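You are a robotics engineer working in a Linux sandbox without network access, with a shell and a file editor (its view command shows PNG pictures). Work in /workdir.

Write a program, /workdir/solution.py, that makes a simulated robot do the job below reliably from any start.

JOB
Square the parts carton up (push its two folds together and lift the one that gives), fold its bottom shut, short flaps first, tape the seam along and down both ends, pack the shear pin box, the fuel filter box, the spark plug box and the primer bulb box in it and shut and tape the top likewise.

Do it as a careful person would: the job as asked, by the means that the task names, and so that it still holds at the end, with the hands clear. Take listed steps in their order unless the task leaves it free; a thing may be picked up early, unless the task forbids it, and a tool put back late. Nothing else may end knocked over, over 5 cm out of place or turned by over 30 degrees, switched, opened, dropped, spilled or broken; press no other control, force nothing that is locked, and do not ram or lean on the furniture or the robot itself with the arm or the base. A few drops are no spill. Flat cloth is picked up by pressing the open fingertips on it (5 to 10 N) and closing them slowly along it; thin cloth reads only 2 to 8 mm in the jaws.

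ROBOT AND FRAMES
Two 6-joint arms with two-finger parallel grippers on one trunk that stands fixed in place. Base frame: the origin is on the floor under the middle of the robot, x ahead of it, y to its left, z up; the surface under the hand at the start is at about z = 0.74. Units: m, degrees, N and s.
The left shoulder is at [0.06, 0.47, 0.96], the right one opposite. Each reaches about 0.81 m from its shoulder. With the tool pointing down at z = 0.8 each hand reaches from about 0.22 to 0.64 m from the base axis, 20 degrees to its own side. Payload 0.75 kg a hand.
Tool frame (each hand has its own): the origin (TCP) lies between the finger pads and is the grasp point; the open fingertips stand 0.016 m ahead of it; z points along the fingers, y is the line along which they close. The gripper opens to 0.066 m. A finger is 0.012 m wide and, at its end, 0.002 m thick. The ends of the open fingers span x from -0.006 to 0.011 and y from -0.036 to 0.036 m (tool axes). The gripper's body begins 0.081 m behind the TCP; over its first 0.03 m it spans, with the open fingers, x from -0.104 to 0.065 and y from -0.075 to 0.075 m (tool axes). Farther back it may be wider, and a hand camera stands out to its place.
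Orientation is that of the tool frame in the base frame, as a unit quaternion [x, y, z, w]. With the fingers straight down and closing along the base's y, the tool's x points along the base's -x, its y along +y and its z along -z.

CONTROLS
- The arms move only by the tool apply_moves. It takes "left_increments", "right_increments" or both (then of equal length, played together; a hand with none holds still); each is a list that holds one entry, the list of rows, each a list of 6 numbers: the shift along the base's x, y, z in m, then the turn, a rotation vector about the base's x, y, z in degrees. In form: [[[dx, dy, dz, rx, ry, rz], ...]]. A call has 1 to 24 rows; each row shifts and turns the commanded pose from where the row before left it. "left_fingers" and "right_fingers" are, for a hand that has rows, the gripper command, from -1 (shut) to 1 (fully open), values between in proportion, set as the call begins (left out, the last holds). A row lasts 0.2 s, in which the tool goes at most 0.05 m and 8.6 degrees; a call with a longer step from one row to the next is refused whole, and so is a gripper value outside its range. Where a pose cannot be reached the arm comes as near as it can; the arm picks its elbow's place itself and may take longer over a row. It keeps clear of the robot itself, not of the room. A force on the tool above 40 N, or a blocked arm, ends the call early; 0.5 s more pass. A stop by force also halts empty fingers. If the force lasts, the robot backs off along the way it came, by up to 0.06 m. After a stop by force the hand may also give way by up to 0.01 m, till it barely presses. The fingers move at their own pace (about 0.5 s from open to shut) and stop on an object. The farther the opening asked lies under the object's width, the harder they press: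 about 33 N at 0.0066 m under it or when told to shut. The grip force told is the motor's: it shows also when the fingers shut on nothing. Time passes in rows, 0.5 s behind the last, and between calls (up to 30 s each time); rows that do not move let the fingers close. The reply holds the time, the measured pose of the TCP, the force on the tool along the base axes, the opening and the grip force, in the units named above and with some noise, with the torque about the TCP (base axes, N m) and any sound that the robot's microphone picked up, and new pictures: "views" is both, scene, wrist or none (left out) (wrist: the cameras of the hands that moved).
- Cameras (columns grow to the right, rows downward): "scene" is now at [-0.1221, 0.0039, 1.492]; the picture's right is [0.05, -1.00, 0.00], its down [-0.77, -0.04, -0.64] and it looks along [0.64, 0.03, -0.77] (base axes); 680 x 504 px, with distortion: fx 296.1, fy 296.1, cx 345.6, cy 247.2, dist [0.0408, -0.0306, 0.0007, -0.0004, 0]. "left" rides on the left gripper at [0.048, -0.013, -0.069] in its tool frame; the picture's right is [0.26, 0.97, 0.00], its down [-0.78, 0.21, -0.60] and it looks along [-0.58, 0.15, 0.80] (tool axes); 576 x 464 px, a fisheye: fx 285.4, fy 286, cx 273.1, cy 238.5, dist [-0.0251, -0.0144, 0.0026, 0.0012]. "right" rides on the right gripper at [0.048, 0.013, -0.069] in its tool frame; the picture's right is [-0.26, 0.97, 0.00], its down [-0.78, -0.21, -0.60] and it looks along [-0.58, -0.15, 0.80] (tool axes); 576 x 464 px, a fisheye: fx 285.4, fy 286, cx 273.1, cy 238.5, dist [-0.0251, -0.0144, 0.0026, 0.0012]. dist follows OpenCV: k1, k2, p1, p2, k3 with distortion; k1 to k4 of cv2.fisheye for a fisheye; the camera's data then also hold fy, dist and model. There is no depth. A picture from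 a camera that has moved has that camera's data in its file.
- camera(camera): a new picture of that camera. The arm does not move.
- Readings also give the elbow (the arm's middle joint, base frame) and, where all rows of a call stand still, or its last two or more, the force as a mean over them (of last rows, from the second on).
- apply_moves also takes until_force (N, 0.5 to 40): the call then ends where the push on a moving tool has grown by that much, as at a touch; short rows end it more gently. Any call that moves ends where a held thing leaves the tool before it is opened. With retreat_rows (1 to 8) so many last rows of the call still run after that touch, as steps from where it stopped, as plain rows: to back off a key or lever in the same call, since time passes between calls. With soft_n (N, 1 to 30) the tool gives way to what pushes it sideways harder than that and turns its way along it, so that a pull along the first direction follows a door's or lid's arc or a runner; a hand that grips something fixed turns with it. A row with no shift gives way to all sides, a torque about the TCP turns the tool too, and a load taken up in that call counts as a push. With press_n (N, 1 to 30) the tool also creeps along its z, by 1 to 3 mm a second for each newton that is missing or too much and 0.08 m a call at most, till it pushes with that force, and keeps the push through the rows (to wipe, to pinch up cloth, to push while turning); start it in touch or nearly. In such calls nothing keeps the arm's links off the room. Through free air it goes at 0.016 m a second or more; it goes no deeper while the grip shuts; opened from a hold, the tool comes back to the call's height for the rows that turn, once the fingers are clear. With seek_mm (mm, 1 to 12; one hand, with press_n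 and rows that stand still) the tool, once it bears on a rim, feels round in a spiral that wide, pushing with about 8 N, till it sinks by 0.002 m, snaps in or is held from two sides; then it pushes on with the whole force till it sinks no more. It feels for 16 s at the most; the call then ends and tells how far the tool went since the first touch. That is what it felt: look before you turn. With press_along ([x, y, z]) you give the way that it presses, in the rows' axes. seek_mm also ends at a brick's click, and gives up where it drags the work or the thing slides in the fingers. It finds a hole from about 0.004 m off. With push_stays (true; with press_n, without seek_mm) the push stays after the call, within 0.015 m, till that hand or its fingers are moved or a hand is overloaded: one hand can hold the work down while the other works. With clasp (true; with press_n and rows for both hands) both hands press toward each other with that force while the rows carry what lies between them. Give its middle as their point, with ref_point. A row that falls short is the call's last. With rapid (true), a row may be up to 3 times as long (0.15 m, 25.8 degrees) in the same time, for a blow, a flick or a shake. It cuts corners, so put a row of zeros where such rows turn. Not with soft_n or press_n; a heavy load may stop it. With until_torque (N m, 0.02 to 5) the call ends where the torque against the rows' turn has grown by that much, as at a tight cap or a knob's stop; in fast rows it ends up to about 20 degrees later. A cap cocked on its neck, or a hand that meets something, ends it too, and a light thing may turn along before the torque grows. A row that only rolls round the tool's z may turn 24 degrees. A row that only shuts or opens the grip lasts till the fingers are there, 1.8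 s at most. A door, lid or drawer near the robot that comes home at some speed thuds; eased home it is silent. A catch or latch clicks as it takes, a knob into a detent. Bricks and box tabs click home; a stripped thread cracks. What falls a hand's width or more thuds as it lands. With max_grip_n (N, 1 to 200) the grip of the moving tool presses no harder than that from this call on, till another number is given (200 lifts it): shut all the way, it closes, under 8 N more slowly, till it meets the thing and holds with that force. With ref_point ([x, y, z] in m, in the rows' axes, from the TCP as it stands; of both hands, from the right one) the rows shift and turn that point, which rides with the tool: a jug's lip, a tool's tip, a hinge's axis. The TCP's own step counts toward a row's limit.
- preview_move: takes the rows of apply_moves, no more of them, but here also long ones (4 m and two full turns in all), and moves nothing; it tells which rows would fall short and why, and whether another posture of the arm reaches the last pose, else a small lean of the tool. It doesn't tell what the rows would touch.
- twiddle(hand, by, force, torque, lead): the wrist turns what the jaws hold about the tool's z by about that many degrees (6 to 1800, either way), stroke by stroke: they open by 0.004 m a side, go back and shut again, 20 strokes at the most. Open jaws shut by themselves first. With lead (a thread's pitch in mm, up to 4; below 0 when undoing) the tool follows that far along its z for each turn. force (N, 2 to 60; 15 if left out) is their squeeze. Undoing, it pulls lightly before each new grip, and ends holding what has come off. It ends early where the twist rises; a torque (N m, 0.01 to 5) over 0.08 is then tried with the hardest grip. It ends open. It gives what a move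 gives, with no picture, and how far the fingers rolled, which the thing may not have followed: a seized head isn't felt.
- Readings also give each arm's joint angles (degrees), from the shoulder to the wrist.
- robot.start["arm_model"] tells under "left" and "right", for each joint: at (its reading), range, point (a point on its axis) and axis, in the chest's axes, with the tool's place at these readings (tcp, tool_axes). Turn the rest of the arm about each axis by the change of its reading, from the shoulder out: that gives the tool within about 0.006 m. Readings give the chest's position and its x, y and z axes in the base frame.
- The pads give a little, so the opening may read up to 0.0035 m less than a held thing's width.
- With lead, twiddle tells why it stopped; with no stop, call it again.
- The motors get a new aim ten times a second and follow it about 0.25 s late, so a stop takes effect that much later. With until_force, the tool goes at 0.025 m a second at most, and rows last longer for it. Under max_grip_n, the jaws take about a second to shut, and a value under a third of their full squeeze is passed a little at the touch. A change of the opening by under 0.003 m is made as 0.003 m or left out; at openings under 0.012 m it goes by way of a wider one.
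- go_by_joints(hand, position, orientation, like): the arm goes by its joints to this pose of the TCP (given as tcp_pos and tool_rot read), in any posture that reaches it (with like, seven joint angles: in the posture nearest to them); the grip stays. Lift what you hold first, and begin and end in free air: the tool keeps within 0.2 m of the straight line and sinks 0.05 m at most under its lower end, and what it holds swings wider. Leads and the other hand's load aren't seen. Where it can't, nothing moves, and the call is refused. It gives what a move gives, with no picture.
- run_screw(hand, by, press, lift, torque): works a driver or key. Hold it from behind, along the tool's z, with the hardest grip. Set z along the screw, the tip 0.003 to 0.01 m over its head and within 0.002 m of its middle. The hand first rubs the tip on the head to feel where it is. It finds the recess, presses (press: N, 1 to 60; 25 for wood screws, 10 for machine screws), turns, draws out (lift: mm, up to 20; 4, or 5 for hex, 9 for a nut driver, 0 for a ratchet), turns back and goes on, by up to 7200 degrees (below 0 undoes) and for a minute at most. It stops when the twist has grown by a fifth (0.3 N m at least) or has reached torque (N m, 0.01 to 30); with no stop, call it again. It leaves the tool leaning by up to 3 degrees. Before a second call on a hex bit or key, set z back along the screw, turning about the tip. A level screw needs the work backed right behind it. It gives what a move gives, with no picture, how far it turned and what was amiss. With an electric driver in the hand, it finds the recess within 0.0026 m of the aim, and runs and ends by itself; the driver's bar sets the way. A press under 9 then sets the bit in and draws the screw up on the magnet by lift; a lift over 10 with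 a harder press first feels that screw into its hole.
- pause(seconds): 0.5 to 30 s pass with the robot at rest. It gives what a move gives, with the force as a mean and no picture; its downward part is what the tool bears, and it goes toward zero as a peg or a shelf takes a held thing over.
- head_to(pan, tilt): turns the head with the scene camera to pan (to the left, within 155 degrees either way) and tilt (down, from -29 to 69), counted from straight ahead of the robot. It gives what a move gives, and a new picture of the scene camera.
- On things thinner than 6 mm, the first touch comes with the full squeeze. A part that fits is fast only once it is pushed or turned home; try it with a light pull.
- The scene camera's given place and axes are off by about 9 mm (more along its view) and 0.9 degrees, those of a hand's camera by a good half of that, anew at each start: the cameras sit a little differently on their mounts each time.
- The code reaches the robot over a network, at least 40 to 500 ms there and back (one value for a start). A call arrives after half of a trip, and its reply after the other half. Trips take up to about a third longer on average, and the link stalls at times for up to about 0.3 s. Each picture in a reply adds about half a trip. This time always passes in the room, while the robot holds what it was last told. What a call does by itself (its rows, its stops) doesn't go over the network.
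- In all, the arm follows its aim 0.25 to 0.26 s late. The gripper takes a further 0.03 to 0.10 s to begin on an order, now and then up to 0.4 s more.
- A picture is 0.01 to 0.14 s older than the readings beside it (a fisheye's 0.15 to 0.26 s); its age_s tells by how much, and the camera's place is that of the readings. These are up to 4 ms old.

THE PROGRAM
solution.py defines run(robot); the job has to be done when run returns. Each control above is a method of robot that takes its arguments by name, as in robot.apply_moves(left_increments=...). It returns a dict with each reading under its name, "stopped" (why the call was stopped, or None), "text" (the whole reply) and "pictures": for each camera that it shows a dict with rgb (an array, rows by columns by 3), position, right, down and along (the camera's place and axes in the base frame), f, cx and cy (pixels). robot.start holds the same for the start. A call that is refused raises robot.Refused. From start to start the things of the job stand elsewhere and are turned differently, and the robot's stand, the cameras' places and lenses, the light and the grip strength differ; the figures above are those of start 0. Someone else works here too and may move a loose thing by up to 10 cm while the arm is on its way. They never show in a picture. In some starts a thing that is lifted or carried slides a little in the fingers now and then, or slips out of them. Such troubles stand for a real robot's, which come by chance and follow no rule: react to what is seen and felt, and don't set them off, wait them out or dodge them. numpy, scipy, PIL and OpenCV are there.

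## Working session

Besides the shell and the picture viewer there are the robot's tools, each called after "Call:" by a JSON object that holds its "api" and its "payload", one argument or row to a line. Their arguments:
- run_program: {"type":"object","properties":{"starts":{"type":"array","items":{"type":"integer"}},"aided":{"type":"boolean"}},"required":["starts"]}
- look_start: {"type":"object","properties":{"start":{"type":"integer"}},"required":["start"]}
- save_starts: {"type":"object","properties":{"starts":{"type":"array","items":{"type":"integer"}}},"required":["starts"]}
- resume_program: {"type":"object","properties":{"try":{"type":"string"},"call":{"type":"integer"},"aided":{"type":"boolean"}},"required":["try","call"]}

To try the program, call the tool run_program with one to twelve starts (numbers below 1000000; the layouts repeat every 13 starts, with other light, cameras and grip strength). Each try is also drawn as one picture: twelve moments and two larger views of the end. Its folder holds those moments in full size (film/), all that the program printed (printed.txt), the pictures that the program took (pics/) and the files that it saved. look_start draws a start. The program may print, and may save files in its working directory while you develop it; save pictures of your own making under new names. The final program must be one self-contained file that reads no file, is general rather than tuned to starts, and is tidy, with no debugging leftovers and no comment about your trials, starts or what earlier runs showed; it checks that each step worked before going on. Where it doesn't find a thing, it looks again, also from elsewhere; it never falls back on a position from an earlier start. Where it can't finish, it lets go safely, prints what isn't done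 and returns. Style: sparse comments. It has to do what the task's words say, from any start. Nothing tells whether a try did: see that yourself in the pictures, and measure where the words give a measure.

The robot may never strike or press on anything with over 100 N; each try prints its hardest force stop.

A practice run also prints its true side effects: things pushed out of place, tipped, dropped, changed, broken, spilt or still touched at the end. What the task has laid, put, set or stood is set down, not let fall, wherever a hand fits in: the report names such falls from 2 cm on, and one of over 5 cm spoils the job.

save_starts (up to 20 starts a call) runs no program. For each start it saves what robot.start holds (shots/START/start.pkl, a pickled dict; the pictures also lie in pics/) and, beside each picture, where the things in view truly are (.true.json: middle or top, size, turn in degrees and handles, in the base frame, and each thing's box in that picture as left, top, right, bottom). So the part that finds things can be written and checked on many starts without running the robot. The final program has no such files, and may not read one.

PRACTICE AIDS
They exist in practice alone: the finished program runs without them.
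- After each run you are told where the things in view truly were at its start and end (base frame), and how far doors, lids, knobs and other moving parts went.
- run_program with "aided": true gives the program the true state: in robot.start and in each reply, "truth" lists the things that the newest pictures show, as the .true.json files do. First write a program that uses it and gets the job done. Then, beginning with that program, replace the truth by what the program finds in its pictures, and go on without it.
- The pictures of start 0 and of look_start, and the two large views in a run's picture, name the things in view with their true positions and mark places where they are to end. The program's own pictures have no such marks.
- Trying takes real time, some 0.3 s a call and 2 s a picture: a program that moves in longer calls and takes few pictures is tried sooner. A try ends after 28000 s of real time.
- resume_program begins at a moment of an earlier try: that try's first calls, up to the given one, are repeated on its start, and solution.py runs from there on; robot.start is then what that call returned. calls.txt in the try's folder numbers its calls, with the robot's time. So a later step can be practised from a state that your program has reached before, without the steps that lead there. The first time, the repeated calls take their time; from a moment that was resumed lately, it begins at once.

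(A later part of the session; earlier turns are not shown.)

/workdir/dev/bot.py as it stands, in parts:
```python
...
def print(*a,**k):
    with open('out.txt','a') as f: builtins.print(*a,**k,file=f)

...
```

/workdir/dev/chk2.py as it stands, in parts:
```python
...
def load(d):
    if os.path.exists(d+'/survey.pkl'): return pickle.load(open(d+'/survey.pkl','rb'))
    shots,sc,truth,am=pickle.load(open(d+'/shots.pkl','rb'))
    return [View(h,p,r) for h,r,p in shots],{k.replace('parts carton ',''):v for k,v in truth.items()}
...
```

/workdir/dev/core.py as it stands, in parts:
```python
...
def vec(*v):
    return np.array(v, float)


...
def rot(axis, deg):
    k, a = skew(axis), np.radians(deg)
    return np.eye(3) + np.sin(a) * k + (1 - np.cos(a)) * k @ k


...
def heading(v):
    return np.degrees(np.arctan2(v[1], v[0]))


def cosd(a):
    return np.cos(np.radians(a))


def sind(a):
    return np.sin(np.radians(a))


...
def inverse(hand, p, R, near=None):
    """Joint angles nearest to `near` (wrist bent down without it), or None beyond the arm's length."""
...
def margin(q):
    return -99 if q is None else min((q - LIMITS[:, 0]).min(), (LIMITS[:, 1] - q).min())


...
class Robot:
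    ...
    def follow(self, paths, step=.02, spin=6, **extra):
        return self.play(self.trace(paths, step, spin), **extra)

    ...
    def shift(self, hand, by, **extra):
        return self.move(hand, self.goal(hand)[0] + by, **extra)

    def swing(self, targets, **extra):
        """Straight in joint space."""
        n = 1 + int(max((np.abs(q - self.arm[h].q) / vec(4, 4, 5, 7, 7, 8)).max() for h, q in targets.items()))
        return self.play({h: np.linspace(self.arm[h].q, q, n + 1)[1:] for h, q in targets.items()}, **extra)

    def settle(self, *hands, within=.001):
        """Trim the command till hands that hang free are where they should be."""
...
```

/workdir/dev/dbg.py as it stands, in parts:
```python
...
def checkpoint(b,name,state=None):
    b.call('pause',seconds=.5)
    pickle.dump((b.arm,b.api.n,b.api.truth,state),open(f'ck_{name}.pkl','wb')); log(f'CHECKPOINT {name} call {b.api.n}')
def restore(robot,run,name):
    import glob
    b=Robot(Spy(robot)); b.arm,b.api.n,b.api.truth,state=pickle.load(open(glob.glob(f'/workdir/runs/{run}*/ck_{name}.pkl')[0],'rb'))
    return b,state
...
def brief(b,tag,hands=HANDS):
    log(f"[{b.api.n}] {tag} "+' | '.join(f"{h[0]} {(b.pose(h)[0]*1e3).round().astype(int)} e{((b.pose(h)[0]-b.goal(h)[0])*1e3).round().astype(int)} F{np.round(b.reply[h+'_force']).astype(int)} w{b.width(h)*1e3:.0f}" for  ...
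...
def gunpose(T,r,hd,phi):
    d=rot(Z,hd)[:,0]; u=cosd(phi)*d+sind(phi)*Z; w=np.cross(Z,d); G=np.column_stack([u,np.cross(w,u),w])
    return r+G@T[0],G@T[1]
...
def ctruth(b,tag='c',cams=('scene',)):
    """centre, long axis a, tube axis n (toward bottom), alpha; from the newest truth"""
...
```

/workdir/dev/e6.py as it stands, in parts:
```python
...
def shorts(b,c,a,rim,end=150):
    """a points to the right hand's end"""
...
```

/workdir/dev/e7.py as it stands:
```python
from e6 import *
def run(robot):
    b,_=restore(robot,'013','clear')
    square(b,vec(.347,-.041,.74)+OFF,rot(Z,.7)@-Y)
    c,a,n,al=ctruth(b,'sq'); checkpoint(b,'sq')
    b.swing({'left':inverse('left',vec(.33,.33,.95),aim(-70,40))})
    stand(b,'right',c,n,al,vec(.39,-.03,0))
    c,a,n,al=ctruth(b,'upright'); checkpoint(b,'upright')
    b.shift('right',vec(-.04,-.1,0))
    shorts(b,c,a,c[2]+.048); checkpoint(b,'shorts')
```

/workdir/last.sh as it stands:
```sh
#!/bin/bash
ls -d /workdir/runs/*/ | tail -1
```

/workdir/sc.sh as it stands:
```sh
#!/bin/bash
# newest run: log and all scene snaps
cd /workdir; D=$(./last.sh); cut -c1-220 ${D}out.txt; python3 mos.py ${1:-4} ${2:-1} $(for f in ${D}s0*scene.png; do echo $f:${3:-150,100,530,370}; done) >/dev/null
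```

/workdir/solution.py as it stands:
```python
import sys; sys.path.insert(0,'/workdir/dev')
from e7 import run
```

View /workdir/start0/pics/000_scene.png

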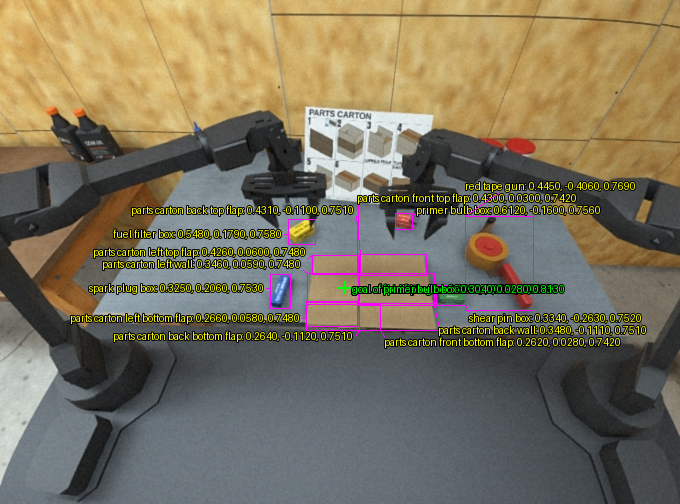

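```bash
cd /workdir; cat dev/e4.py dev/e5.py; cat runs/024_start0/out.txt | cut -c1-200; ls runs/024_start0 runs/024_start0/film; cat runs/024_start0/printed.txt | head; python3 -c "
import json
for t in json.load(open('shots/0/pics/000_scene.true.json'))['things']: print(t)
"
```

```text
from dbg import *
import dbg
OFF=vec(.0055,-.005,.0045)
def carry(b,h,name,to):
    for k in range(3):
        t=b.api.truth[name]; c=np.array(t['centre'])+OFF; hd=-SIDE[h]*30; hd=hd+wrap(t['yaw']-hd,180)
        R=aim(hd); jgo(b,h,c+Z*.1,R,fingers={h:1}); b.move(h,c+Z*.04); b.settle(h); b.look(h); log(name,t['centre'],b.api.truth[name]['centre'],b.api.truth[name]['yaw'])
        if norm(np.array(b.api.truth[name]['centre'])+OFF-c)<.003: break
    b.move(h,vec(c[0],c[1],.766)); brief(b,'at',[h])
    b.move(h,grip=-1,max_grip_n=12,hold=14); brief(b,'grip',[h]); b.shift(h,Z*.06)
    b.move(h,vec(*to,.82)); b.move(h,vec(*to,.767)); b.move(h,grip=1,hold=3,max_grip_n=200); b.shift(h,Z*.12)
def run(robot):
    b,_=restore(robot,'009','cal')
    carry(b,'right','shear pin box',(.55,-.25)); carry(b,'left','spark plug box',(.5,.32))
    checkpoint(b,'clear')
    c=vec(.347,-.041,.74)+OFF; RL,RR=aim(-90,45),aim(90,30)
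    tcp=lambda tip,R: tip-R@vec(-.006,0,.016)
    l=c+Y*.17+Z*(.012*sind(45)+.002); r=c-Y*.17+Z*(.012*sind(30)+.002)
    b.swing({'left':inverse('left',tcp(l,RL)+vec(0,.02,.08),RL),'right':inverse('right',tcp(r,RR)+vec(0,-.02,.08),RR)})
    b.follow({'left':[(tcp(l,RL)+vec(0,.012,.005),RL)],'right':[(tcp(r,RR)+vec(0,-.012,.005),RR)]}); b.settle(*HANDS); brief(b,'above')
    b.follow({'left':[(tcp(l,RL)+vec(0,.004,.0),RL)],'right':[(tcp(r,RR)+vec(0,-.004,.0),RR)]},step=.005); brief(b,'down')
    b.follow({'left':[(tcp(l,RL)+vec(0,-.008,.0),RL)],'right':[(tcp(r,RR)+vec(0,.008,.0),RR)]},step=.005); brief(b,'push'); snap(b,'push',('scene','left','right'))
    for a in (6,12,20,30,45,60,75,90):
        p=r+Y*(.14*(1-cosd(a))+.008)+Z*(.14*(sind(a)-sind(2))-.01*a/90)
        b.move('right',tcp(p,RR),step=.005); brief(b,f'a{a}'); snap(b,f'a{a}')
    checkpoint(b,'sq')
    b.shift('right',vec(0,-.03,0),step=.005); snap(b,'rel1'); b.shift('right',vec(0,-.06,0),step=.005); snap(b,'rel2'); b.call('pause',seconds=10); snap(b,'rel3')
from dbg import *
import dbg
OFF=vec(.0055,-.005,.0045)
def run(robot):
    b,_=restore(robot,'013','sq'); h='right'
    c=vec(.347,-.041,.74)+OFF; RR=aim(90,30)
    tcp=lambda tip,R: tip-R@vec(-.006,0,.016)
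    r=c-Y*.17+Z*(.012*sind(30)+.002)
    b.shift('left',vec(0,.03,.01)); b.shift('left',vec(0,.14,.05)); brief(b,'off'); snap(b,'off')
    for a in (105,115,125):
        p=r+Y*(.14*(1-cosd(a))+.008)+Z*(.14*(sind(a)-sind(2))-.01)
        b.move(h,tcp(p,RR),step=.005); brief(b,f'a{a}',[h]); snap(b,f'a{a}')
    b.shift(h,vec(0,-.05,.07),step=.005); T=snap(b,'rel')
    for z in (.09,.075,.06,.04):
        c=np.array(T['back wall']['centre'])+OFF; RR=aim(90,50); al=T['left wall']['now']; z0=.14*sind(al)
        b.move(h,c+vec(0,-.03,.05),RR); p=c+vec(0,-.03,.018)
        b.follow({h:[(p+Y*.14*(cosd(al)-cosd(a))+Z*(.14*sind(a)-z0-.006),RR) for a in np.linspace(al,180-np.degrees(np.arcsin(z/.14)),8)]},step=.005); brief(b,f'z{z}',[h]); snap(b,f'z{int(z*1e3)}')
        b.shift(h,Z*.13,step=.01); T=snap(b,'rel')
    checkpoint(b,'over')
   [100] c bw=96 lw=84 rw=84
      carton [346  50 813] a [ 0.02 -1.   -0.  ] n [-1.   -0.02  0.  ] al 84.1
[0.2627 0.0365 0.8946] [  79.4124   27.5062  113.1458 -124.4799   40.151    74.805 ]
[104] at t=181.6
   r p=[0.263 0.036 0.893] e=[-0.1 -0.1 -2. ] er=[-0.5  0.3  0.2] F=[ 0 -3 -1] w=0.066 q=[  79   28  113 -124   40   74]
   [106] at bw=96 lw=84 rw=84
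[107] pinch r [265  37 913] e[2 0 0] F[ 2  1 -2] w2
   [108] pinch bbf=-17 bw=116 ftf=4 lw=64
      carton [339  78 819] a [ 0.06 -1.   -0.01] n [-0.99 -0.06  0.15] al 63.6
[109] t r [316  26 984] e[-2  2 -3] F[-2 -2 -1] w2
   [110] t3 bbf=-8 bw=112 ftf=3 lw=68 rw=68
      carton [340  60 865] a [ 0.05 -1.   -0.  ] n [-0.78 -0.05  0.62] al 67.6
[111] t r [ 379   13 1010] e[ 0  2 -1] F[-2 -2 -3] w2
   [112] t6 bbf=-6 bw=106 lw=74 rw=74
      carton [360  41 887] a [ 0.04 -1.   -0.02] n [-0.52 -0.04  0.85] al 73.9
[113] t r [454  -5 966] e[2 0 5] F[-7 -6 -4] w2
   [114] t10 bbf=-3 bw=109 lw=71 rw=71
      carton [382  26 864] a [ 0.02 -1.   -0.03] n [-0.04 -0.03  1.  ] al 71.3
   [117] open bbf=-3 bw=108 ftf=2 lw=72 rw=72
      carton [383  27 859] a [ 0.03 -1.    0.  ] n [0. 0. 1.] al 71.7
   [119] upright bbf=-3 bw=108 lw=72 rw=72
      carton [383  27 859] a [ 0.03 -1.    0.  ] n [0. 0. 1.] al 71.7
CHECKPOINT upright call 120
runs/024_start0:
calls.txt
ck_upright.pkl
film
film.png
out.txt
pics
printed.txt
s0100_c_scene.png
s0105_at_scene.png
s0106_at_right.png
s0108_pinch_scene.png
s0110_t3_scene.png
s0112_t6_scene.png
s0114_t10_scene.png
s0117_open_scene.png
s0119_upright_scene.png
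solution.py

runs/024_start0/film:
00_168s.png
01_169s.png
02_180s.png
03_182s.png
04_185s.png
05_188s.png
06_188s.png
07_191s.png
08_194s.png
09_198s.png
10_200s.png
11_201s.png
{'name': 'shear pin box', 'centre': [0.334, -0.263, 0.752], 'size': [0.066, 0.044, 0.024], 'yaw': -90.0, 'tilt': 0, 'foot_top_z': [0.74, 0.764], 'box': [436, 285, 465, 305]}
{'name': 'parts carton inside', 'top': [0.304, 0.028, 0.813], 'size': [0.188, 0.128], 'yaw': -89.0}
{'name': 'fuel filter box', 'centre': [0.548, 0.179, 0.758], 'size': [0.075, 0.04, 0.036], 'yaw': 134.0, 'tilt': 0, 'foot_top_z': [0.74, 0.776], 'box': [288, 219, 315, 244]}
{'name': 'spark plug box', 'centre': [0.325, 0.206, 0.753], 'size': [0.09, 0.026, 0.026], 'yaw': 172.0, 'tilt': 0, 'foot_top_z': [0.74, 0.766], 'box': [270, 274, 290, 308]}
{'name': 'primer bulb box', 'centre': [0.612, -0.16, 0.756], 'size': [0.052, 0.036, 0.032], 'yaw': -104.0, 'tilt': 0, 'foot_top_z': [0.74, 0.772], 'box': [395, 213, 412, 229]}
{'name': 'parts carton back wall', 'centre': [0.348, -0.111, 0.751], 'moves': 'turns', 'axis': [-1.0, -0.01, 0.0], 'pivot': [0.349, -0.211, 0.749], 'now': 178.0, 'shut_open': [90.0, 0.0], 'box': [358, 273, 434, 305]}
{'name': 'parts carton back bottom flap', 'centre': [0.264, -0.112, 0.751], 'handles': [[0.237, -0.145, 0.751]], 'moves': 'turns', 'axis': [0.01, -1.0, 0.0], 'pivot': [0.299, -0.112, 0.751], 'now': 0.0, 'shut_open': [90.0, 0.0], 'box': [359, 303, 437, 330]}
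{'name': 'parts carton back top flap', 'centre': [0.431, -0.11, 0.751], 'handles': [[0.459, -0.11, 0.751]], 'moves': 'turns', 'axis': [-0.01, 1.0, 0.0], 'pivot': [0.396, -0.111, 0.751], 'now': 0.0, 'shut_open': [90.0, 0.0], 'box': [360, 254, 426, 275]}
{'name': 'parts carton left wall', 'centre': [0.346, 0.059, 0.748], 'moves': 'turns', 'axis': [-1.0, -0.01, 0.0], 'pivot': [0.347, -0.011, 0.749], 'now': 2.0, 'shut_open': [90.0, 0.0], 'box': [307, 273, 359, 302]}
{'name': 'parts carton left bottom flap', 'centre': [0.266, 0.058, 0.748], 'handles': [[0.239, 0.035, 0.749]], 'moves': 'turns', 'axis': [0.01, -1.0, 0.03], 'pivot': [0.302, 0.058, 0.748], 'now': 0.0, 'shut_open': [90.0, 0.0], 'box': [306, 301, 357, 326]}
{'name': 'parts carton front bottom flap', 'centre': [0.262, 0.028, 0.742], 'handles': [[0.235, 0.06, 0.742]], 'moves': 'turns', 'axis': [-0.01, 1.0, 0.0], 'pivot': [0.298, 0.028, 0.742], 'now': 0.0, 'shut_open': [90.0, 0.0], 'box': [306, 304, 380, 330]}
{'name': 'parts carton front top flap', 'centre': [0.43, 0.03, 0.742], 'handles': [[0.457, 0.03, 0.742]], 'moves': 'turns', 'axis': [0.01, -1.0, 0.0], 'pivot': [0.394, 0.029, 0.742], 'now': 0.0, 'shut_open': [90.0, 0.0], 'box': [357, 256, 360, 274]}
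{'name': 'parts carton left top flap', 'centre': [0.426, 0.06, 0.748], 'handles': [[0.453, 0.06, 0.748]], 'moves': 'turns', 'axis': [-0.01, 1.0, -0.03], 'pivot': [0.39, 0.059, 0.748], 'now': 0.0, 'shut_open': [90.0, 0.0], 'box': [312, 255, 358, 274]}
{'name': 'red tape gun', 'centre': [0.445, -0.406, 0.769], 'size': [0.307, 0.125, 0.058], 'yaw': 10.0, 'tilt': 0, 'foot_top_z': [0.74, 0.798], 'handles': [[0.356, -0.44, 0.769]], 'box': [465, 216, 533, 310]}
```

```bash
cd /workdir; ls tmp | head -50; ls runs/009_start0/pics | head -50
```

```text
a.png
all.png
b.png
m.png
mask.png
000_left.json
000_left.png
000_right.json
000_right.png
000_scene.json
000_scene.png
007_left.json
007_left.png
008_right.json
008_right.png
012_left.json
012_left.png
013_right.json
013_right.png
017_left.json
017_left.png
018_right.json
018_right.png
022_left.json
022_left.png
023_right.json
023_right.png
028_left.json
028_left.png
029_right.json
029_right.png
033_left.json
033_left.png
034_right.json
034_right.png
039_left.json
039_left.png
040_right.json
040_right.png
044_left.json
044_left.png
045_right.json
045_right.png
049_left.json
049_left.png
050_right.json
050_right.png
054_left.json
054_left.png
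055_right.json
055_right.png
```

View /workdir/runs/024_start0/film.png

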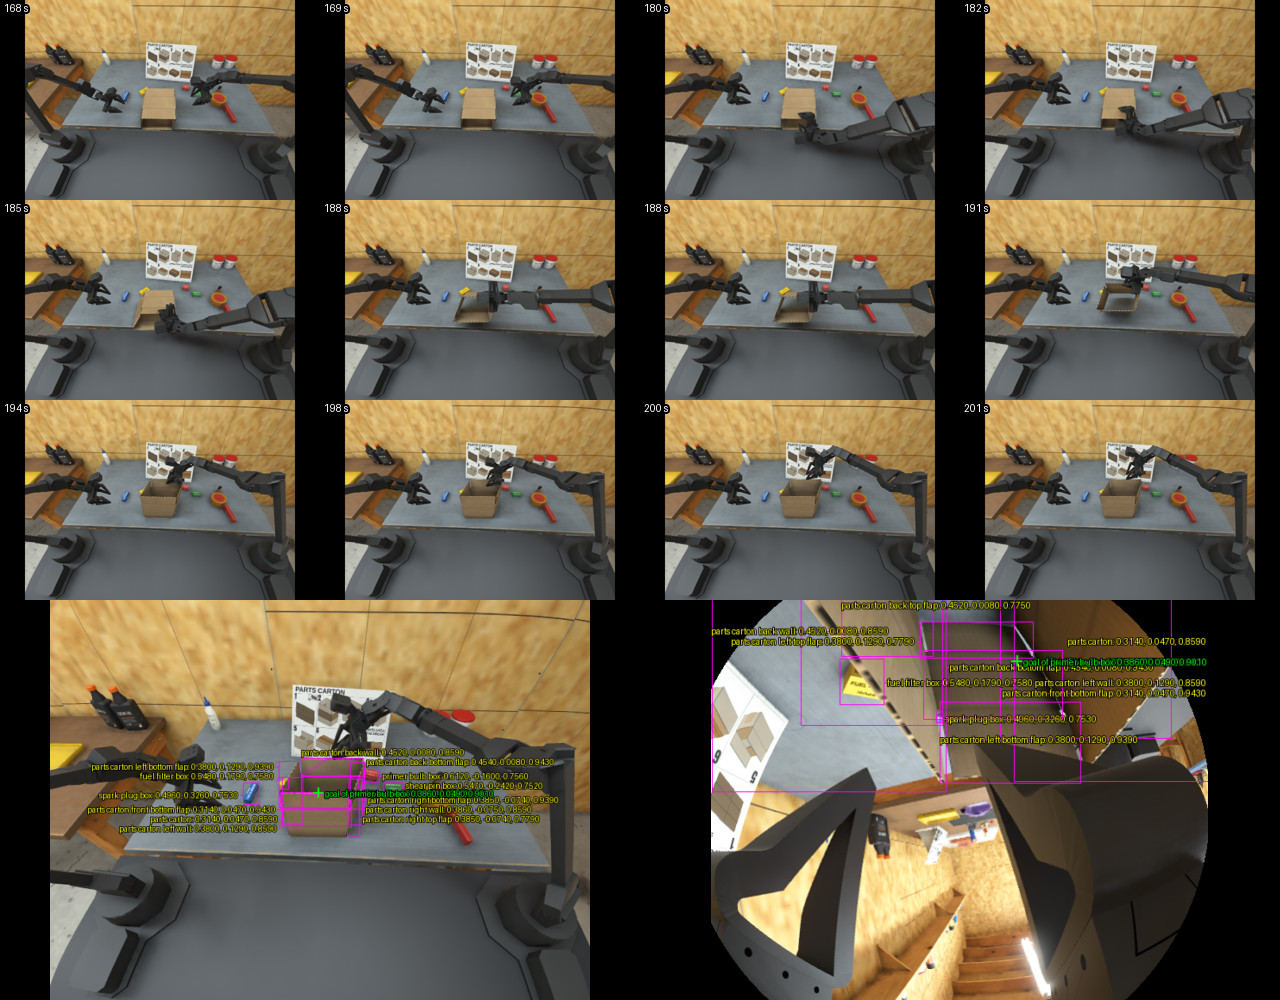

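```bash
cd /workdir; cat mos.py; python3 mos.py 5 0.5 runs/009_start0/pics/0[0-5][2-9]_*.png
```

```text
import sys
from PIL import Image, ImageDraw
# usage: mos.py ncols scale file[:l,t,r,b] ...
import os; os.path.exists('/workdir/tmp/m.png') and os.remove('/workdir/tmp/m.png')
nc=int(sys.argv[1]); sc=float(sys.argv[2]); ims=[]
for a in sys.argv[3:]:
    f,*c=a.split(':'); f=sorted(__import__('glob').glob(f))[-1]; m=Image.open(f).convert('RGB')
    if c: m=m.crop(tuple(map(int,c[0].split(','))))
    m=m.resize((int(m.width*sc),int(m.height*sc)),Image.LANCZOS)
    ImageDraw.Draw(m).text((2,2),f.split('/')[-1][:-4],fill=(255,255,0))
    ims.append(m)
w=max(m.width for m in ims);h=max(m.height for m in ims)
W=Image.new('RGB',(w*nc,h*((len(ims)+nc-1)//nc)))
for i,m in enumerate(ims): W.paste(m,(w*(i%nc),h*(i//nc)))
W.save('/workdir/tmp/m.png'); print(W.size)
(1440, 928)
```

View /workdir/tmp/m.png

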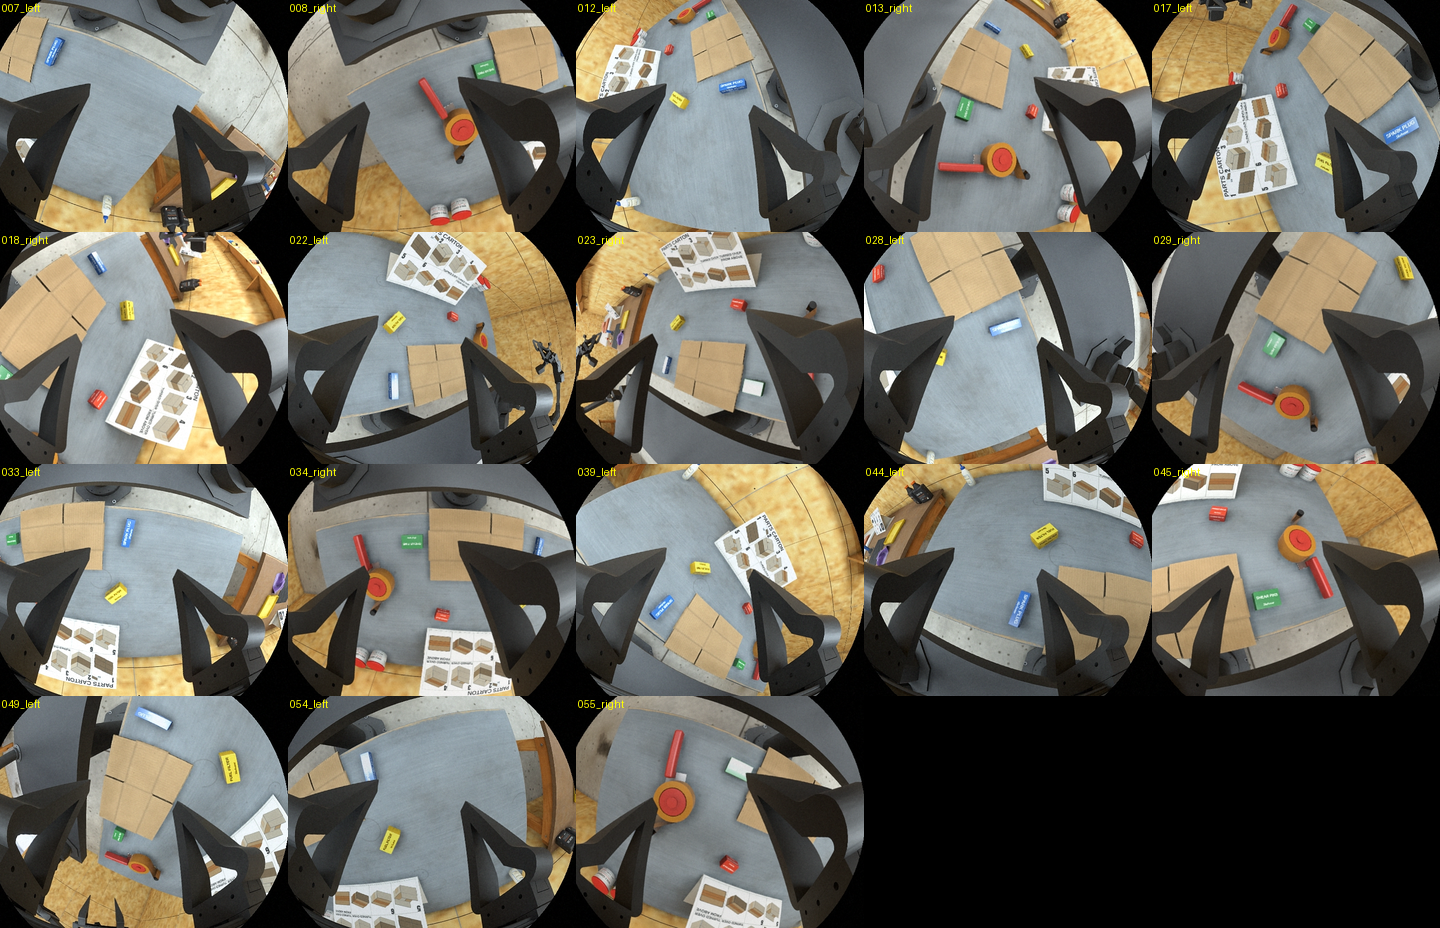

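```bash
cd /workdir; cat > dev/e8.py <<'E'
from e6 import *
def shear(b,c,a,al,m,to,yaw):
    top=c[2]+.048+.07
    def pose(h,c,a,al,up=0):
        m_=np.cross(Z,a)*np.sign(np.cross(Z,a0)@m); bb=a*cosd(al)+m_*sind(al); s=SIDE[h]
        p=vec(c[0],c[1],top-.012+up)+s*(.07*bb+.002*m_-.045*a)
        return p,aim(heading(s*a),40)
    a0=a
    b.shift('right',Z*.02)
    b.swing({h:inverse(h,*pose(h,c,a,al,.06)) for h in HANDS},fingers={h:.5 for h in HANDS})
    b.follow({h:[pose(h,c,a,al)] for h in HANDS}); b.settle(*HANDS)
    b.follow({h:[pose(h,c,a,al)] for h in HANDS},fingers={h:-1 for h in HANDS},hold=4); brief(b,'pinch'); ctruth(b,'pinch')
    a1=rot(Z,yaw)@X
    for x in (np.linspace(al,110,5),(120,130,140),(146,153),(140,125,110,100,90)):
        b.follow({h:[pose(h,to,a1,v) for v in x] for h in HANDS},step=.01); brief(b,f'al{x[-1]}'); ctruth(b,f'al{x[-1]:.0f}')
    b.follow({h:[pose(h,to,a1,90)] for h in HANDS},fingers={h:.3 for h in HANDS},hold=4)
    b.follow({h:[pose(h,to,a1,90,.06)] for h in HANDS})
def run(robot):
    b,_=restore(robot,'024','upright')
    c,a,n,al=ctruth(b,'up')
    shear(b,c,a,al,X,vec(.39,0,0),-90)
    c,a,n,al=ctruth(b,'sheared'); checkpoint(b,'square')
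    shorts(b,c,a,c[2]+.048); checkpoint(b,'shorts')
E
sed -i 's/from e[0-9a-z]* import/from e8 import/' solution.py; cat solution.py
```

```text
import sys; sys.path.insert(0,'/workdir/dev')
from e8 import run
```

Call:
{"api": "resume_program", "payload": {
  "try": "024_start0",
  "call": 120,
  "aided": true
}}

```text
start 0: the program ran to its end; ended at 258 s after 40 calls; force stops 0; side effects: none; picture: runs/026_start0/film.png
truly, at the start (base frame, m): shear pin box middle [0.334, -0.263, 0.752], turned -90.0 degrees; parts carton inside top [0.304, 0.028, 0.813], turned -89.0 degrees; fuel filter box middle [0.548, 0.179, 0.758], turned 134.0 degrees; spark plug box middle [0.325, 0.206, 0.753], turned 172.0 degrees; primer bulb box middle [0.612, -0.16, 0.756], turned -104.0 degrees; parts carton back wall middle [0.348, -0.111, 0.751], turned to 178.0 degrees (shut 90.0, open 0.0); parts carton back bottom flap middle [0.264, -0.112, 0.751], turned to 0.0 degrees (shut 90.0, open 0.0); parts carton back top flap middle [0.431, -0.11, 0.751], turned to 0.0 degrees (shut 90.0, open 0.0); parts carton left wall middle [0.346, 0.059, 0.748], turned to 2.0 degrees (shut 90.0, open 0.0); parts carton left bottom flap middle [0.266, 0.058, 0.748], turned to 0.0 degrees (shut 90.0, open 0.0); parts carton front bottom flap middle [0.262, 0.028, 0.742], turned to 0.0 degrees (shut 90.0, open 0.0); parts carton front top flap middle [0.43, 0.03, 0.742], turned to 0.0 degrees (shut 90.0, open 0.0); parts carton left top flap middle [0.426, 0.06, 0.748], turned to 0.0 degrees (shut 90.0, open 0.0); red tape gun middle [0.445, -0.406, 0.769], turned 10.0 degrees
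truly, at the end (base frame, m): parts carton middle [0.311, 0.004, 0.859], turned -90.0 degrees; shear pin box middle [0.547, -0.242, 0.752], turned -90.0 degrees; parts carton inside top [0.382, 0.004, 0.901], turned -90.0 degrees; fuel filter box middle [0.548, 0.179, 0.758], turned 134.0 degrees; spark plug box middle [0.496, 0.326, 0.753], turned 172.0 degrees; primer bulb box middle [0.612, -0.16, 0.756], turned -104.0 degrees; parts carton right bottom flap middle [0.383, -0.065, 0.914], turned to 73.2 degrees (shut 90.0, open 0.0); parts carton left bottom flap middle [0.382, 0.07, 0.912], turned to 76.4 degrees (shut 90.0, open 0.0); parts carton left wall middle [0.382, 0.105, 0.859], turned to 89.0 degrees (shut 90.0, open 0.0); parts carton right wall middle [0.383, -0.099, 0.859], turned to 89.0 degrees (shut 90.0, open 0.0); parts carton back bottom flap middle [0.456, 0.002, 0.943], turned to -3.4 degrees (shut 90.0, open 0.0); parts carton front bottom flap middle [0.311, 0.004, 0.943], turned to 0.2 degrees (shut 90.0, open 0.0); parts carton back wall middle [0.454, 0.002, 0.859], turned to 91.0 degrees (shut 90.0, open 0.0); parts carton left top flap middle [0.382, 0.105, 0.779], turned to 0.0 degrees (shut 90.0, open 0.0); parts carton right top flap middle [0.383, -0.099, 0.779], turned to 0.0 degrees (shut 90.0, open 0.0); parts carton back top flap middle [0.454, 0.002, 0.775], turned to 0.4 degrees (shut 90.0, open 0.0)
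truly, parts that move: parts carton back wall turns from 90 (shut) to 0 (open) degrees: 178 at the start, 45 to 178 on the way, 91 at the end; parts carton back bottom flap turns from 90 (shut) to 0 (open) degrees: 0 at the start, -16.6 to 0.1 on the way, -3.4 at the end; parts carton back top flap turns from 90 (shut) to 0 (open) degrees: 0 at the start, -0.8 to 0.4 on the way, 0.4 at the end; parts carton left wall turns from 90 (shut) to 0 (open) degrees: 2 at the start, 2 to 135 on the way, 89 at the end; parts carton left bottom flap turns from 90 (shut) to 0 (open) degrees: 0 at the start, 0 to 142.4 on the way, 76.4 at the end; parts carton front bottom flap turns from 90 (shut) to 0 (open) degrees: 0 at the start, 0 to 2.7 on the way, 0.2 at the end; parts carton front top flap turns from 90 (shut) to 0 (open) degrees: 0 at the start, -0.2 to 1.5 on the way, 1.4 at the end; parts carton left top flap turns from 90 (shut) to 0 (open) degrees: 0 at the start, 0 to 0 on the way, 0 at the end
```

```bash
cd /workdir; ./sc.sh 4 1
```

```text
   [121] up bbf=-3 bw=108 lw=72 rw=72
      carton [383  27 859] a [ 0.03 -1.    0.  ] n [0. 0. 1.] al 71.7
[128] pinch l [457  47 970] e[0 0 0] F[1 0 0] w2 | r [321  -3 970] e[0 0 0] F[1 1 1] w2
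   [129] pinch bbf=-1 bw=109 fbf=1 lw=71 rw=71
      carton [383  28 859] a [ 0.04 -1.    0.  ] n [0. 0. 1.] al 71.3
[130] al110.0 l [458  70 970] e[1 1 1] F[ 6 -4  2] w2 | r [322 -68 970] e[0 1 0] F[2 5 0] w2
   [131] al110 bbf=-1 bw=71 fbf=1 lw=109 rw=109
      carton [386   6 860] a [ 0.03 -1.    0.  ] n [-0.01  0.    1.  ] al 108.7
[132] al140 l [437  97 971] e[ 0 -1  1] F[ 0 -2  0] w2 | r [339 -96 970] e[-4  3  0] F[-3  1  0] w2
   [133] al140 bbf=-1 bw=45 fbf=1 lw=135 rw=135
      carton [384   6 860] a [ 0.06 -1.    0.  ] n [-0.02  0.    1.  ] al 135.0
[134] al153 l [425 103 971] e[ 1 -4  2] F[ 7 -8 -1] w3 | r [347 -99 971] e[-10   9   1] F[-7  7  0] w3
   [135] al153 bbf=-1 bw=45 fbf=3 lw=135 rw=135
      carton [381   7 861] a [ 0.15 -0.99  0.  ] n [-0.02  0.    1.  ] al 135.0
[136] al90 l [463  46 970] e[1 1 1] F[-7  5 -4] w2 | r [318 -44 970] e[0 1 1] F[-1  0 -1] w2
   [137] al90 bbf=-1 bw=90 fbf=1 lw=90 rw=90
      carton [386   6 860] a [ 0.01 -1.    0.  ] n [-0.01  0.    1.  ] al 89.6
   [140] sheared bbf=-3 bw=91 lw=89 rw=89
      carton [384   6 859] a [ 0.01 -1.    0.  ] n [0. 0. 1.] al 89.4
CHECKPOINT square call 141
[144] pre t=238.5
   l p=[0.388 0.158 0.957] e=[0.5 0.2 0.1] er=[-0.1  0.1 -0.3] F=[ 2 -2  1] w=0.066 q=[  37   13   95   16   62 -149]
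   r p=[ 0.392 -0.156  0.957] e=[ 0.2  0.7 -0.4] er=[ 0.2  0.1 -0.2] F=[5 4 2] w=0.066 q=[  37   14   93   16   63 -150]
   [145] pre bbf=-3 bw=91 lw=89 rw=89
[146] s45 l [392 119 944] e[4 5 1] F[2 4 2] w65 | r [ 396 -117  946] e[ 4 -5  3] F[ 1 -5  3] w66
   [147] s45 bbf=-3 bw=89 lbf=35 lw=91 rbf=32 rw=91
      carton [388   4 859] a [ 0. -1.  0.] n [0. 0. 1.] al 90.6
[148] s75 l [392 106 929] e[3 3 4] F[-3  6  2] w66 | r [ 395 -102  930] e[ 3 -2  5] F[ 0 -3  2] w66
   [149] s75 bbf=-3 bw=89 ftf=1 lbf=65 lw=91 rbf=62 rw=91
      carton [388   3 859] a [ 0. -1.  0.] n [0. 0. 1.] al 90.8
[150] s100 l [391 102 914] e[2 1 6] F[1 0 3] w66 | r [394 -97 913] e[3 2 5] F[2 1 4] w66
   [151] s100 bbf=-3 bw=89 lbf=89 lw=91 rbf=86 rw=91
      carton [386   3 859] a [ 0. -1.  0.] n [0. 0. 1.] al 91.0
[152] s120 l [389 103 901] e[ 1 -2  6] F[ 4 -5  4] w66 | r [393 -98 900] e[1 4 5] F[3 4 5] w66
   [153] s120 bbf=-3 btf=-1 bw=89 lbf=110 lw=91 rbf=106 rw=91
      carton [385   3 859] a [ 0. -1.  0.] n [0. 0. 1.] al 90.6
[154] s150 l [387 112 884] e[-2 -5  5] F[ 4 -6  2] w66 | r [ 390 -111  882] e[-2  5  3] F[2 6 0] w66
   [155] s150 bbf=-3 bw=90 lbf=142 lw=90 rbf=137 rw=90
      carton [382   1 859] a [ 0. -1.  0.] n [0. 0. 1.] al 89.6
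   [157] back bbf=-3 bw=91 ftf=1 lbf=76 lw=89 rbf=73 rw=89
      carton [382   3 859] a [ 0. -1.  0.] n [0. 0. 1.] al 89.0
   [159] clear bbf=-3 bw=91 lbf=76 lw=89 rbf=73 rw=89
      carton [382   3 859] a [ 0. -1.  0.] n [0. 0. 1.] al 89.0
CHECKPOINT shorts call 160
```

View /workdir/tmp/m.png

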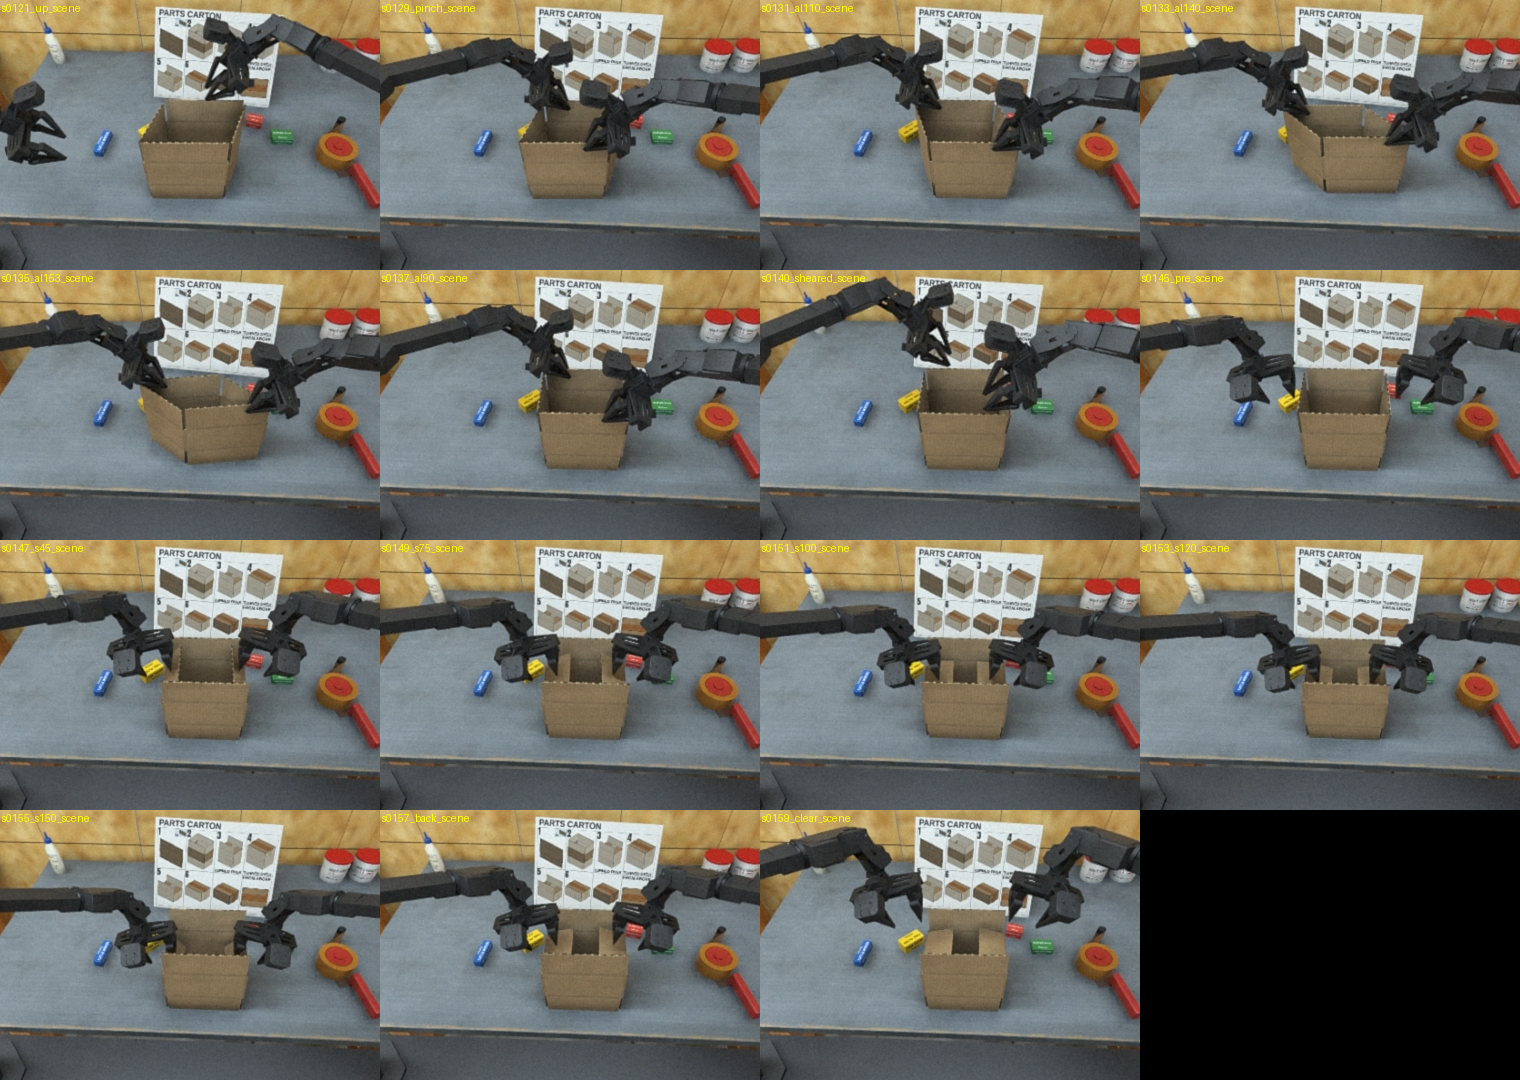

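```bash
cd /workdir
cat runs/015_start0/solution.py; cat dev/e2.py dev/e3.py | cut -c1-240; cat runs/015_start0/out.txt | head -30 | cut -c1-200
```

```text
import sys; sys.path.insert(0,'/workdir/dev')
from e5 import run
from bot import *
def run(robot):
    b=Bot(robot); rng=np.random.default_rng(2); data=[]
    b.go('left',A(.25,.42,1.05),DOWN)
    h='right'; s=-1
    def rec(tag): data.append((tag,b.cmd[h],{k:v for k,v in b.r.items() if k!='pictures'}))
    b.joints(h,A(.35,-.3,1.05),DOWN); rec('j'); n=0
    def jgo(q):
        q0=ik(h,*b.cmd[h]); N=int(np.abs(q-q0).max()/5)+1
        P=[fk(h,q0+(q-q0)*t) for t in np.linspace(0,1,N+1)[1:]]
        if min(a[0][2] for a in P)<.93 or max(a[0][0] for a in P)>.56 or max(a[0][1] for a in P)>.1: return False
        b.path({h:P},step=.05,turn=8.5,hold=4); rec('m'); return True
    while n<60:
        p=A(rng.uniform(.28,.52),s*rng.uniform(-.1,.45),rng.uniform(.94,1.15))
        R=rot(Z,-s*rng.uniform(0,120))@rot(Y,-rng.uniform(-10,90))@DOWN@rot(Z,rng.uniform(-120,120))
        q=ik(h,p,R)
        if q is None or (q<LIM[:,0]+8).any() or (q>LIM[:,1]-8).any() or q[4]<15 or q[2]<25 or abs(q[3])>120 or (p-R[:,2]*.1)[2]<1.02: continue
        n+=jgo(q)
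    jgo(ik(h,A(.5,-.25,1.0),DOWN))
    R=rot(Z,27)@DOWN
    b.go(h,A(.5,-.25,.80),R,f=-1)
    for z in np.arange(.78,.715,-.006): b.go(h,A(.5,-.25,z),hold=3); rec('z')
    for i in range(6): b.by(h,R[:,1]*.006,hold=3); rec('y')
    for i in range(6): b.by(h,-R[:,1]*.006,hold=3); rec('y')
    for i in range(5): b.by(h,R[:,0]*.006,hold=3); rec('x')
    b.by(h,Z*.1)
    pickle.dump(data,open('data.pkl','wb'))
from dbg import *
def run(robot):
    b=Robot(Spy(robot)); views=survey(b); show(b,'surveyed')
    pickle.dump((views,b.api.truth),open('survey.pkl','wb'))
    t=time.process_time(); cal,pts=calibrate(views); log(cal.round(3),time.process_time()-t)
    for h,(o,m) in zip(HANDS,cal):
        a=b.arm[h]; a.offset,a.mount=o,m; a.q=a.q+o
    show(b); checkpoint(b,'cal')
[80] at r [ 396 -439  773] e[ 0  0 -1] F[-3 -1 -1] w66
[81] grip r [ 396 -438  773] e[ 0  0 -1] F[ 1  0 -1] w22
   [82] grip bw=178 lw=2 | red tape gun [0.445, -0.408, 0.769] y12.0 t0
[84] up r [ 393 -440  888] e[-3 -1 -6] F[ 4  0 -5] w22
   [86] up bw=178 lw=2 rw=2 | red tape gun [0.444, -0.411, 0.878] y11.0 t5
[91] vert t=153.0
   r p=[ 0.532 -0.25   1.036] e=[-0.1 -0.2  0.3] er=[ 0.1 -0.   0. ] F=[-1  1 -5] w=0.0216 q=[ 3 32 87 91 88 61]
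   [94] vert bw=178 lw=2 | red tape gun [0.549, -0.24, 0.979] y95.0 t96
CHECKPOINT gun call 95
[96] dz0.01 r [ 533 -250  969] e[1 0 3] F[-3 -1 -3] w22
[97] dz0.003 r [ 533 -250  961] e[1 0 1] F[-1  1 -5] w22
[98] dz-0.002 r [ 533 -250  958] e[0 0 4] F[-1  2 -4] w22
[99] dz-0.006 r [ 532 -250  955] e[-1  0  5] F[ 2 -1 -4] w22
   [102] touch bw=178 lw=2 | red tape gun [0.548, -0.24, 0.897] y89.0 t96
[103] dx0.02 r [ 514 -250  951] e[ 1 -1  1] F[ 4  0 -6] w22
   [105] dx2 bw=178 lw=2 | red tape gun [0.529, -0.24, 0.894] y96.0 t96
[106] dx0.05 r [ 482 -249  951] e[0 0 1] F[ 4  1 -6] w22
   [108] dx5 bw=178 lw=2 | red tape gun [0.498, -0.24, 0.895] y93.0 t96
[109] dx0.1 r [ 435 -250  951] e[ 2 -1  0] F[ 6 -1 -6] w22
   [111] dx10 bw=178 lw=2 | red tape gun [0.45, -0.241, 0.894] y95.0 t96
[112] ph-60 r [ 528 -251  911] e[ 0 -2  4] F[-3 -1 -4] w22
   [114] ph60 bw=178 lw=2 | red tape gun [0.514, -0.241, 0.853] y169.0 t95
[115] ph-45 r [ 571 -250  902] e[ 7  0 33] F[-4 -1 13] w22
   [117] ph45 bw=178 lw=2 | red tape gun [0.54, -0.24, 0.85] y174.0 t94
[118] ph-35 r [ 594 -251  887] e[12 -1 48] F[-4  0 20] w23
   [120] ph35 bw=178 lw=2 | red tape gun [0.554, -0.24, 0.844] y175.0 t93
```

```bash
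cd /workdir; python3 - <<'E'
import sys,pickle; sys.path.insert(0,'dev')
from dbg import *
a,n,tr,T=pickle.load(open('runs/015_start0/ck_gun.pkl','rb')); print(T)
T=T['T'] if isinstance(T,dict) else T
# reach of the tape path for headings and places
def path(c,hd,top):
    d=rot(Z,hd)[:,0]; r=.0125; L=.104; P=[]
    for s,z,phi in ((-L-.03,-.05,-75),(-L-r,-.05,-75),(-L-r,0,-75),(-L,r,-80),(0,r,-85),(L,r,-100),(L+r,0,-120),(L+r,-.05,-135),(L+r,-.05,-115),(L+.05,-.03,-115)):
        P.append(gunpose(T,vec(c[0],c[1],top)+d*s+Z*z,hd,phi))
    return P
for top in (TABLE+.171,TABLE+.1):
  print('top',top)
  for hd in (195,180,165,150,135):
    print('hd',hd)
    for x in (.32,.36,.40,.44,.48):
        row=[]
        for y in (-.2,-.15,-.1,-.05,0,.05,.1):
            q=None; m=99
            for p,R in path((x,y),hd,top):
                q=inverse('right',p,R,q); m=min(m,margin(q), q[2]-25 if q is not None else -99, abs(q[4]) if q is not None else -99)
                if q is None: break
            row.append(int(m))
        print('  x',x,row)
E
```

```text
(array([-0.1991,  0.0324, -0.0006]), array([[-1.    ,  0.0055,  0.0002],
       [ 0.0055,  1.    , -0.0001],
       [-0.0002, -0.0001, -1.    ]]))
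top 0.9155000000000001
hd 195
  x 0.32 [7, 11, 17, 2, -99, -99, -99]
  x 0.36 [14, 5, -99, -99, -99, -99, -99]
  x 0.4 [-99, -99, -99, -99, -99, -99, -99]
  x 0.44 [-99, -99, -99, -99, -99, -99, -99]
  x 0.48 [-99, -99, -99, -99, -99, -99, -99]
hd 180
  x 0.32 [6, 10, 5, 3, 2, 1, -99]
  x 0.36 [9, 16, 20, 15, 12, -99, -99]
  x 0.4 [14, 17, 13, -10, -99, -99, -99]
  x 0.44 [-99, -99, -99, -99, -99, -99, -99]
  x 0.48 [-99, -99, -99, -99, -99, -99, -99]
hd 165
  x 0.32 [-32, -30, -29, -29, -29, -31, -33]
  x 0.36 [-12, -15, -17, -19, -20, -22, -25]
  x 0.4 [6, 0, -5, -8, -11, -14, -17]
  x 0.44 [21, 11, 5, 1, -2, -99, -99]
  x 0.48 [14, 13, 5, -99, -99, -99, -99]
hd 150
  x 0.32 [-54, -53, -53, -54, -57, -61, -69]
  x 0.36 [-42, -42, -44, -47, -50, -56, -64]
  x 0.4 [-30, -32, -35, -38, -43, -49, -60]
  x 0.44 [-17, -22, -27, -31, -35, -43, -55]
  x 0.48 [-6, -13, -18, -23, -28, -35, -50]
hd 135
  x 0.32 [-69, -69, -70, -73, -77, -82, -4]
  x 0.36 [-61, -63, -65, -69, -74, -80, -93]
  x 0.4 [-53, -56, -60, -64, -70, -79, -93]
  x 0.44 [-44, -49, -54, -60, -67, -78, -96]
  x 0.48 [-36, -42, -48, -55, -65, -78, -103]
top 0.8445
hd 195
  x 0.32 [3, 7, 12, 4, -99, -99, -99]
  x 0.36 [10, 5, -99, -99, -99, -99, -99]
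  x 0.4 [-99, -99, -99, -99, -99, -99, -99]
  x 0.44 [-99, -99, -99, -99, -99, -99, -99]
  x 0.48 [-99, -99, -99, -99, -99, -99, -99]
hd 180
  x 0.32 [0, 7, 3, 2, 0, 0, -5]
  x 0.36 [5, 12, 16, 12, 8, -99, -99]
  x 0.4 [10, 12, 8, 1, -99, -99, -99]
  x 0.44 [0, -99, -99, -99, -99, -99, -99]
  x 0.48 [-99, -99, -99, -99, -99, -99, -99]
hd 165
  x 0.32 [-27, -26, -25, -25, -26, -27, -29]
  x 0.36 [-11, -13, -15, -16, -18, -19, -22]
  x 0.4 [4, -1, -5, -8, -10, -12, -14]
  x 0.44 [17, 9, 3, 0, -2, -5, -99]
  x 0.48 [10, 8, 5, -2, -99, -99, -99]
hd 150
  x 0.32 [-47, -46, -46, -47, -49, -52, -58]
  x 0.36 [-37, -37, -39, -40, -43, -46, -52]
  x 0.4 [-26, -28, -31, -34, -37, -41, -47]
  x 0.44 [-15, -20, -23, -27, -30, -35, -42]
  x 0.48 [-6, -11, -16, -20, -24, -29, -36]
hd 135
  x 0.32 [-62, -62, -63, -66, -69, -74, -4]
  x 0.36 [-54, -56, -58, -61, -65, -71, -84]
  x 0.4 [-47, -49, -52, -56, -61, -68, -83]
  x 0.44 [-39, -43, -47, -51, -57, -66, -84]
  x 0.48 [-32, -36, -41, -46, -53, -64, -92]
```

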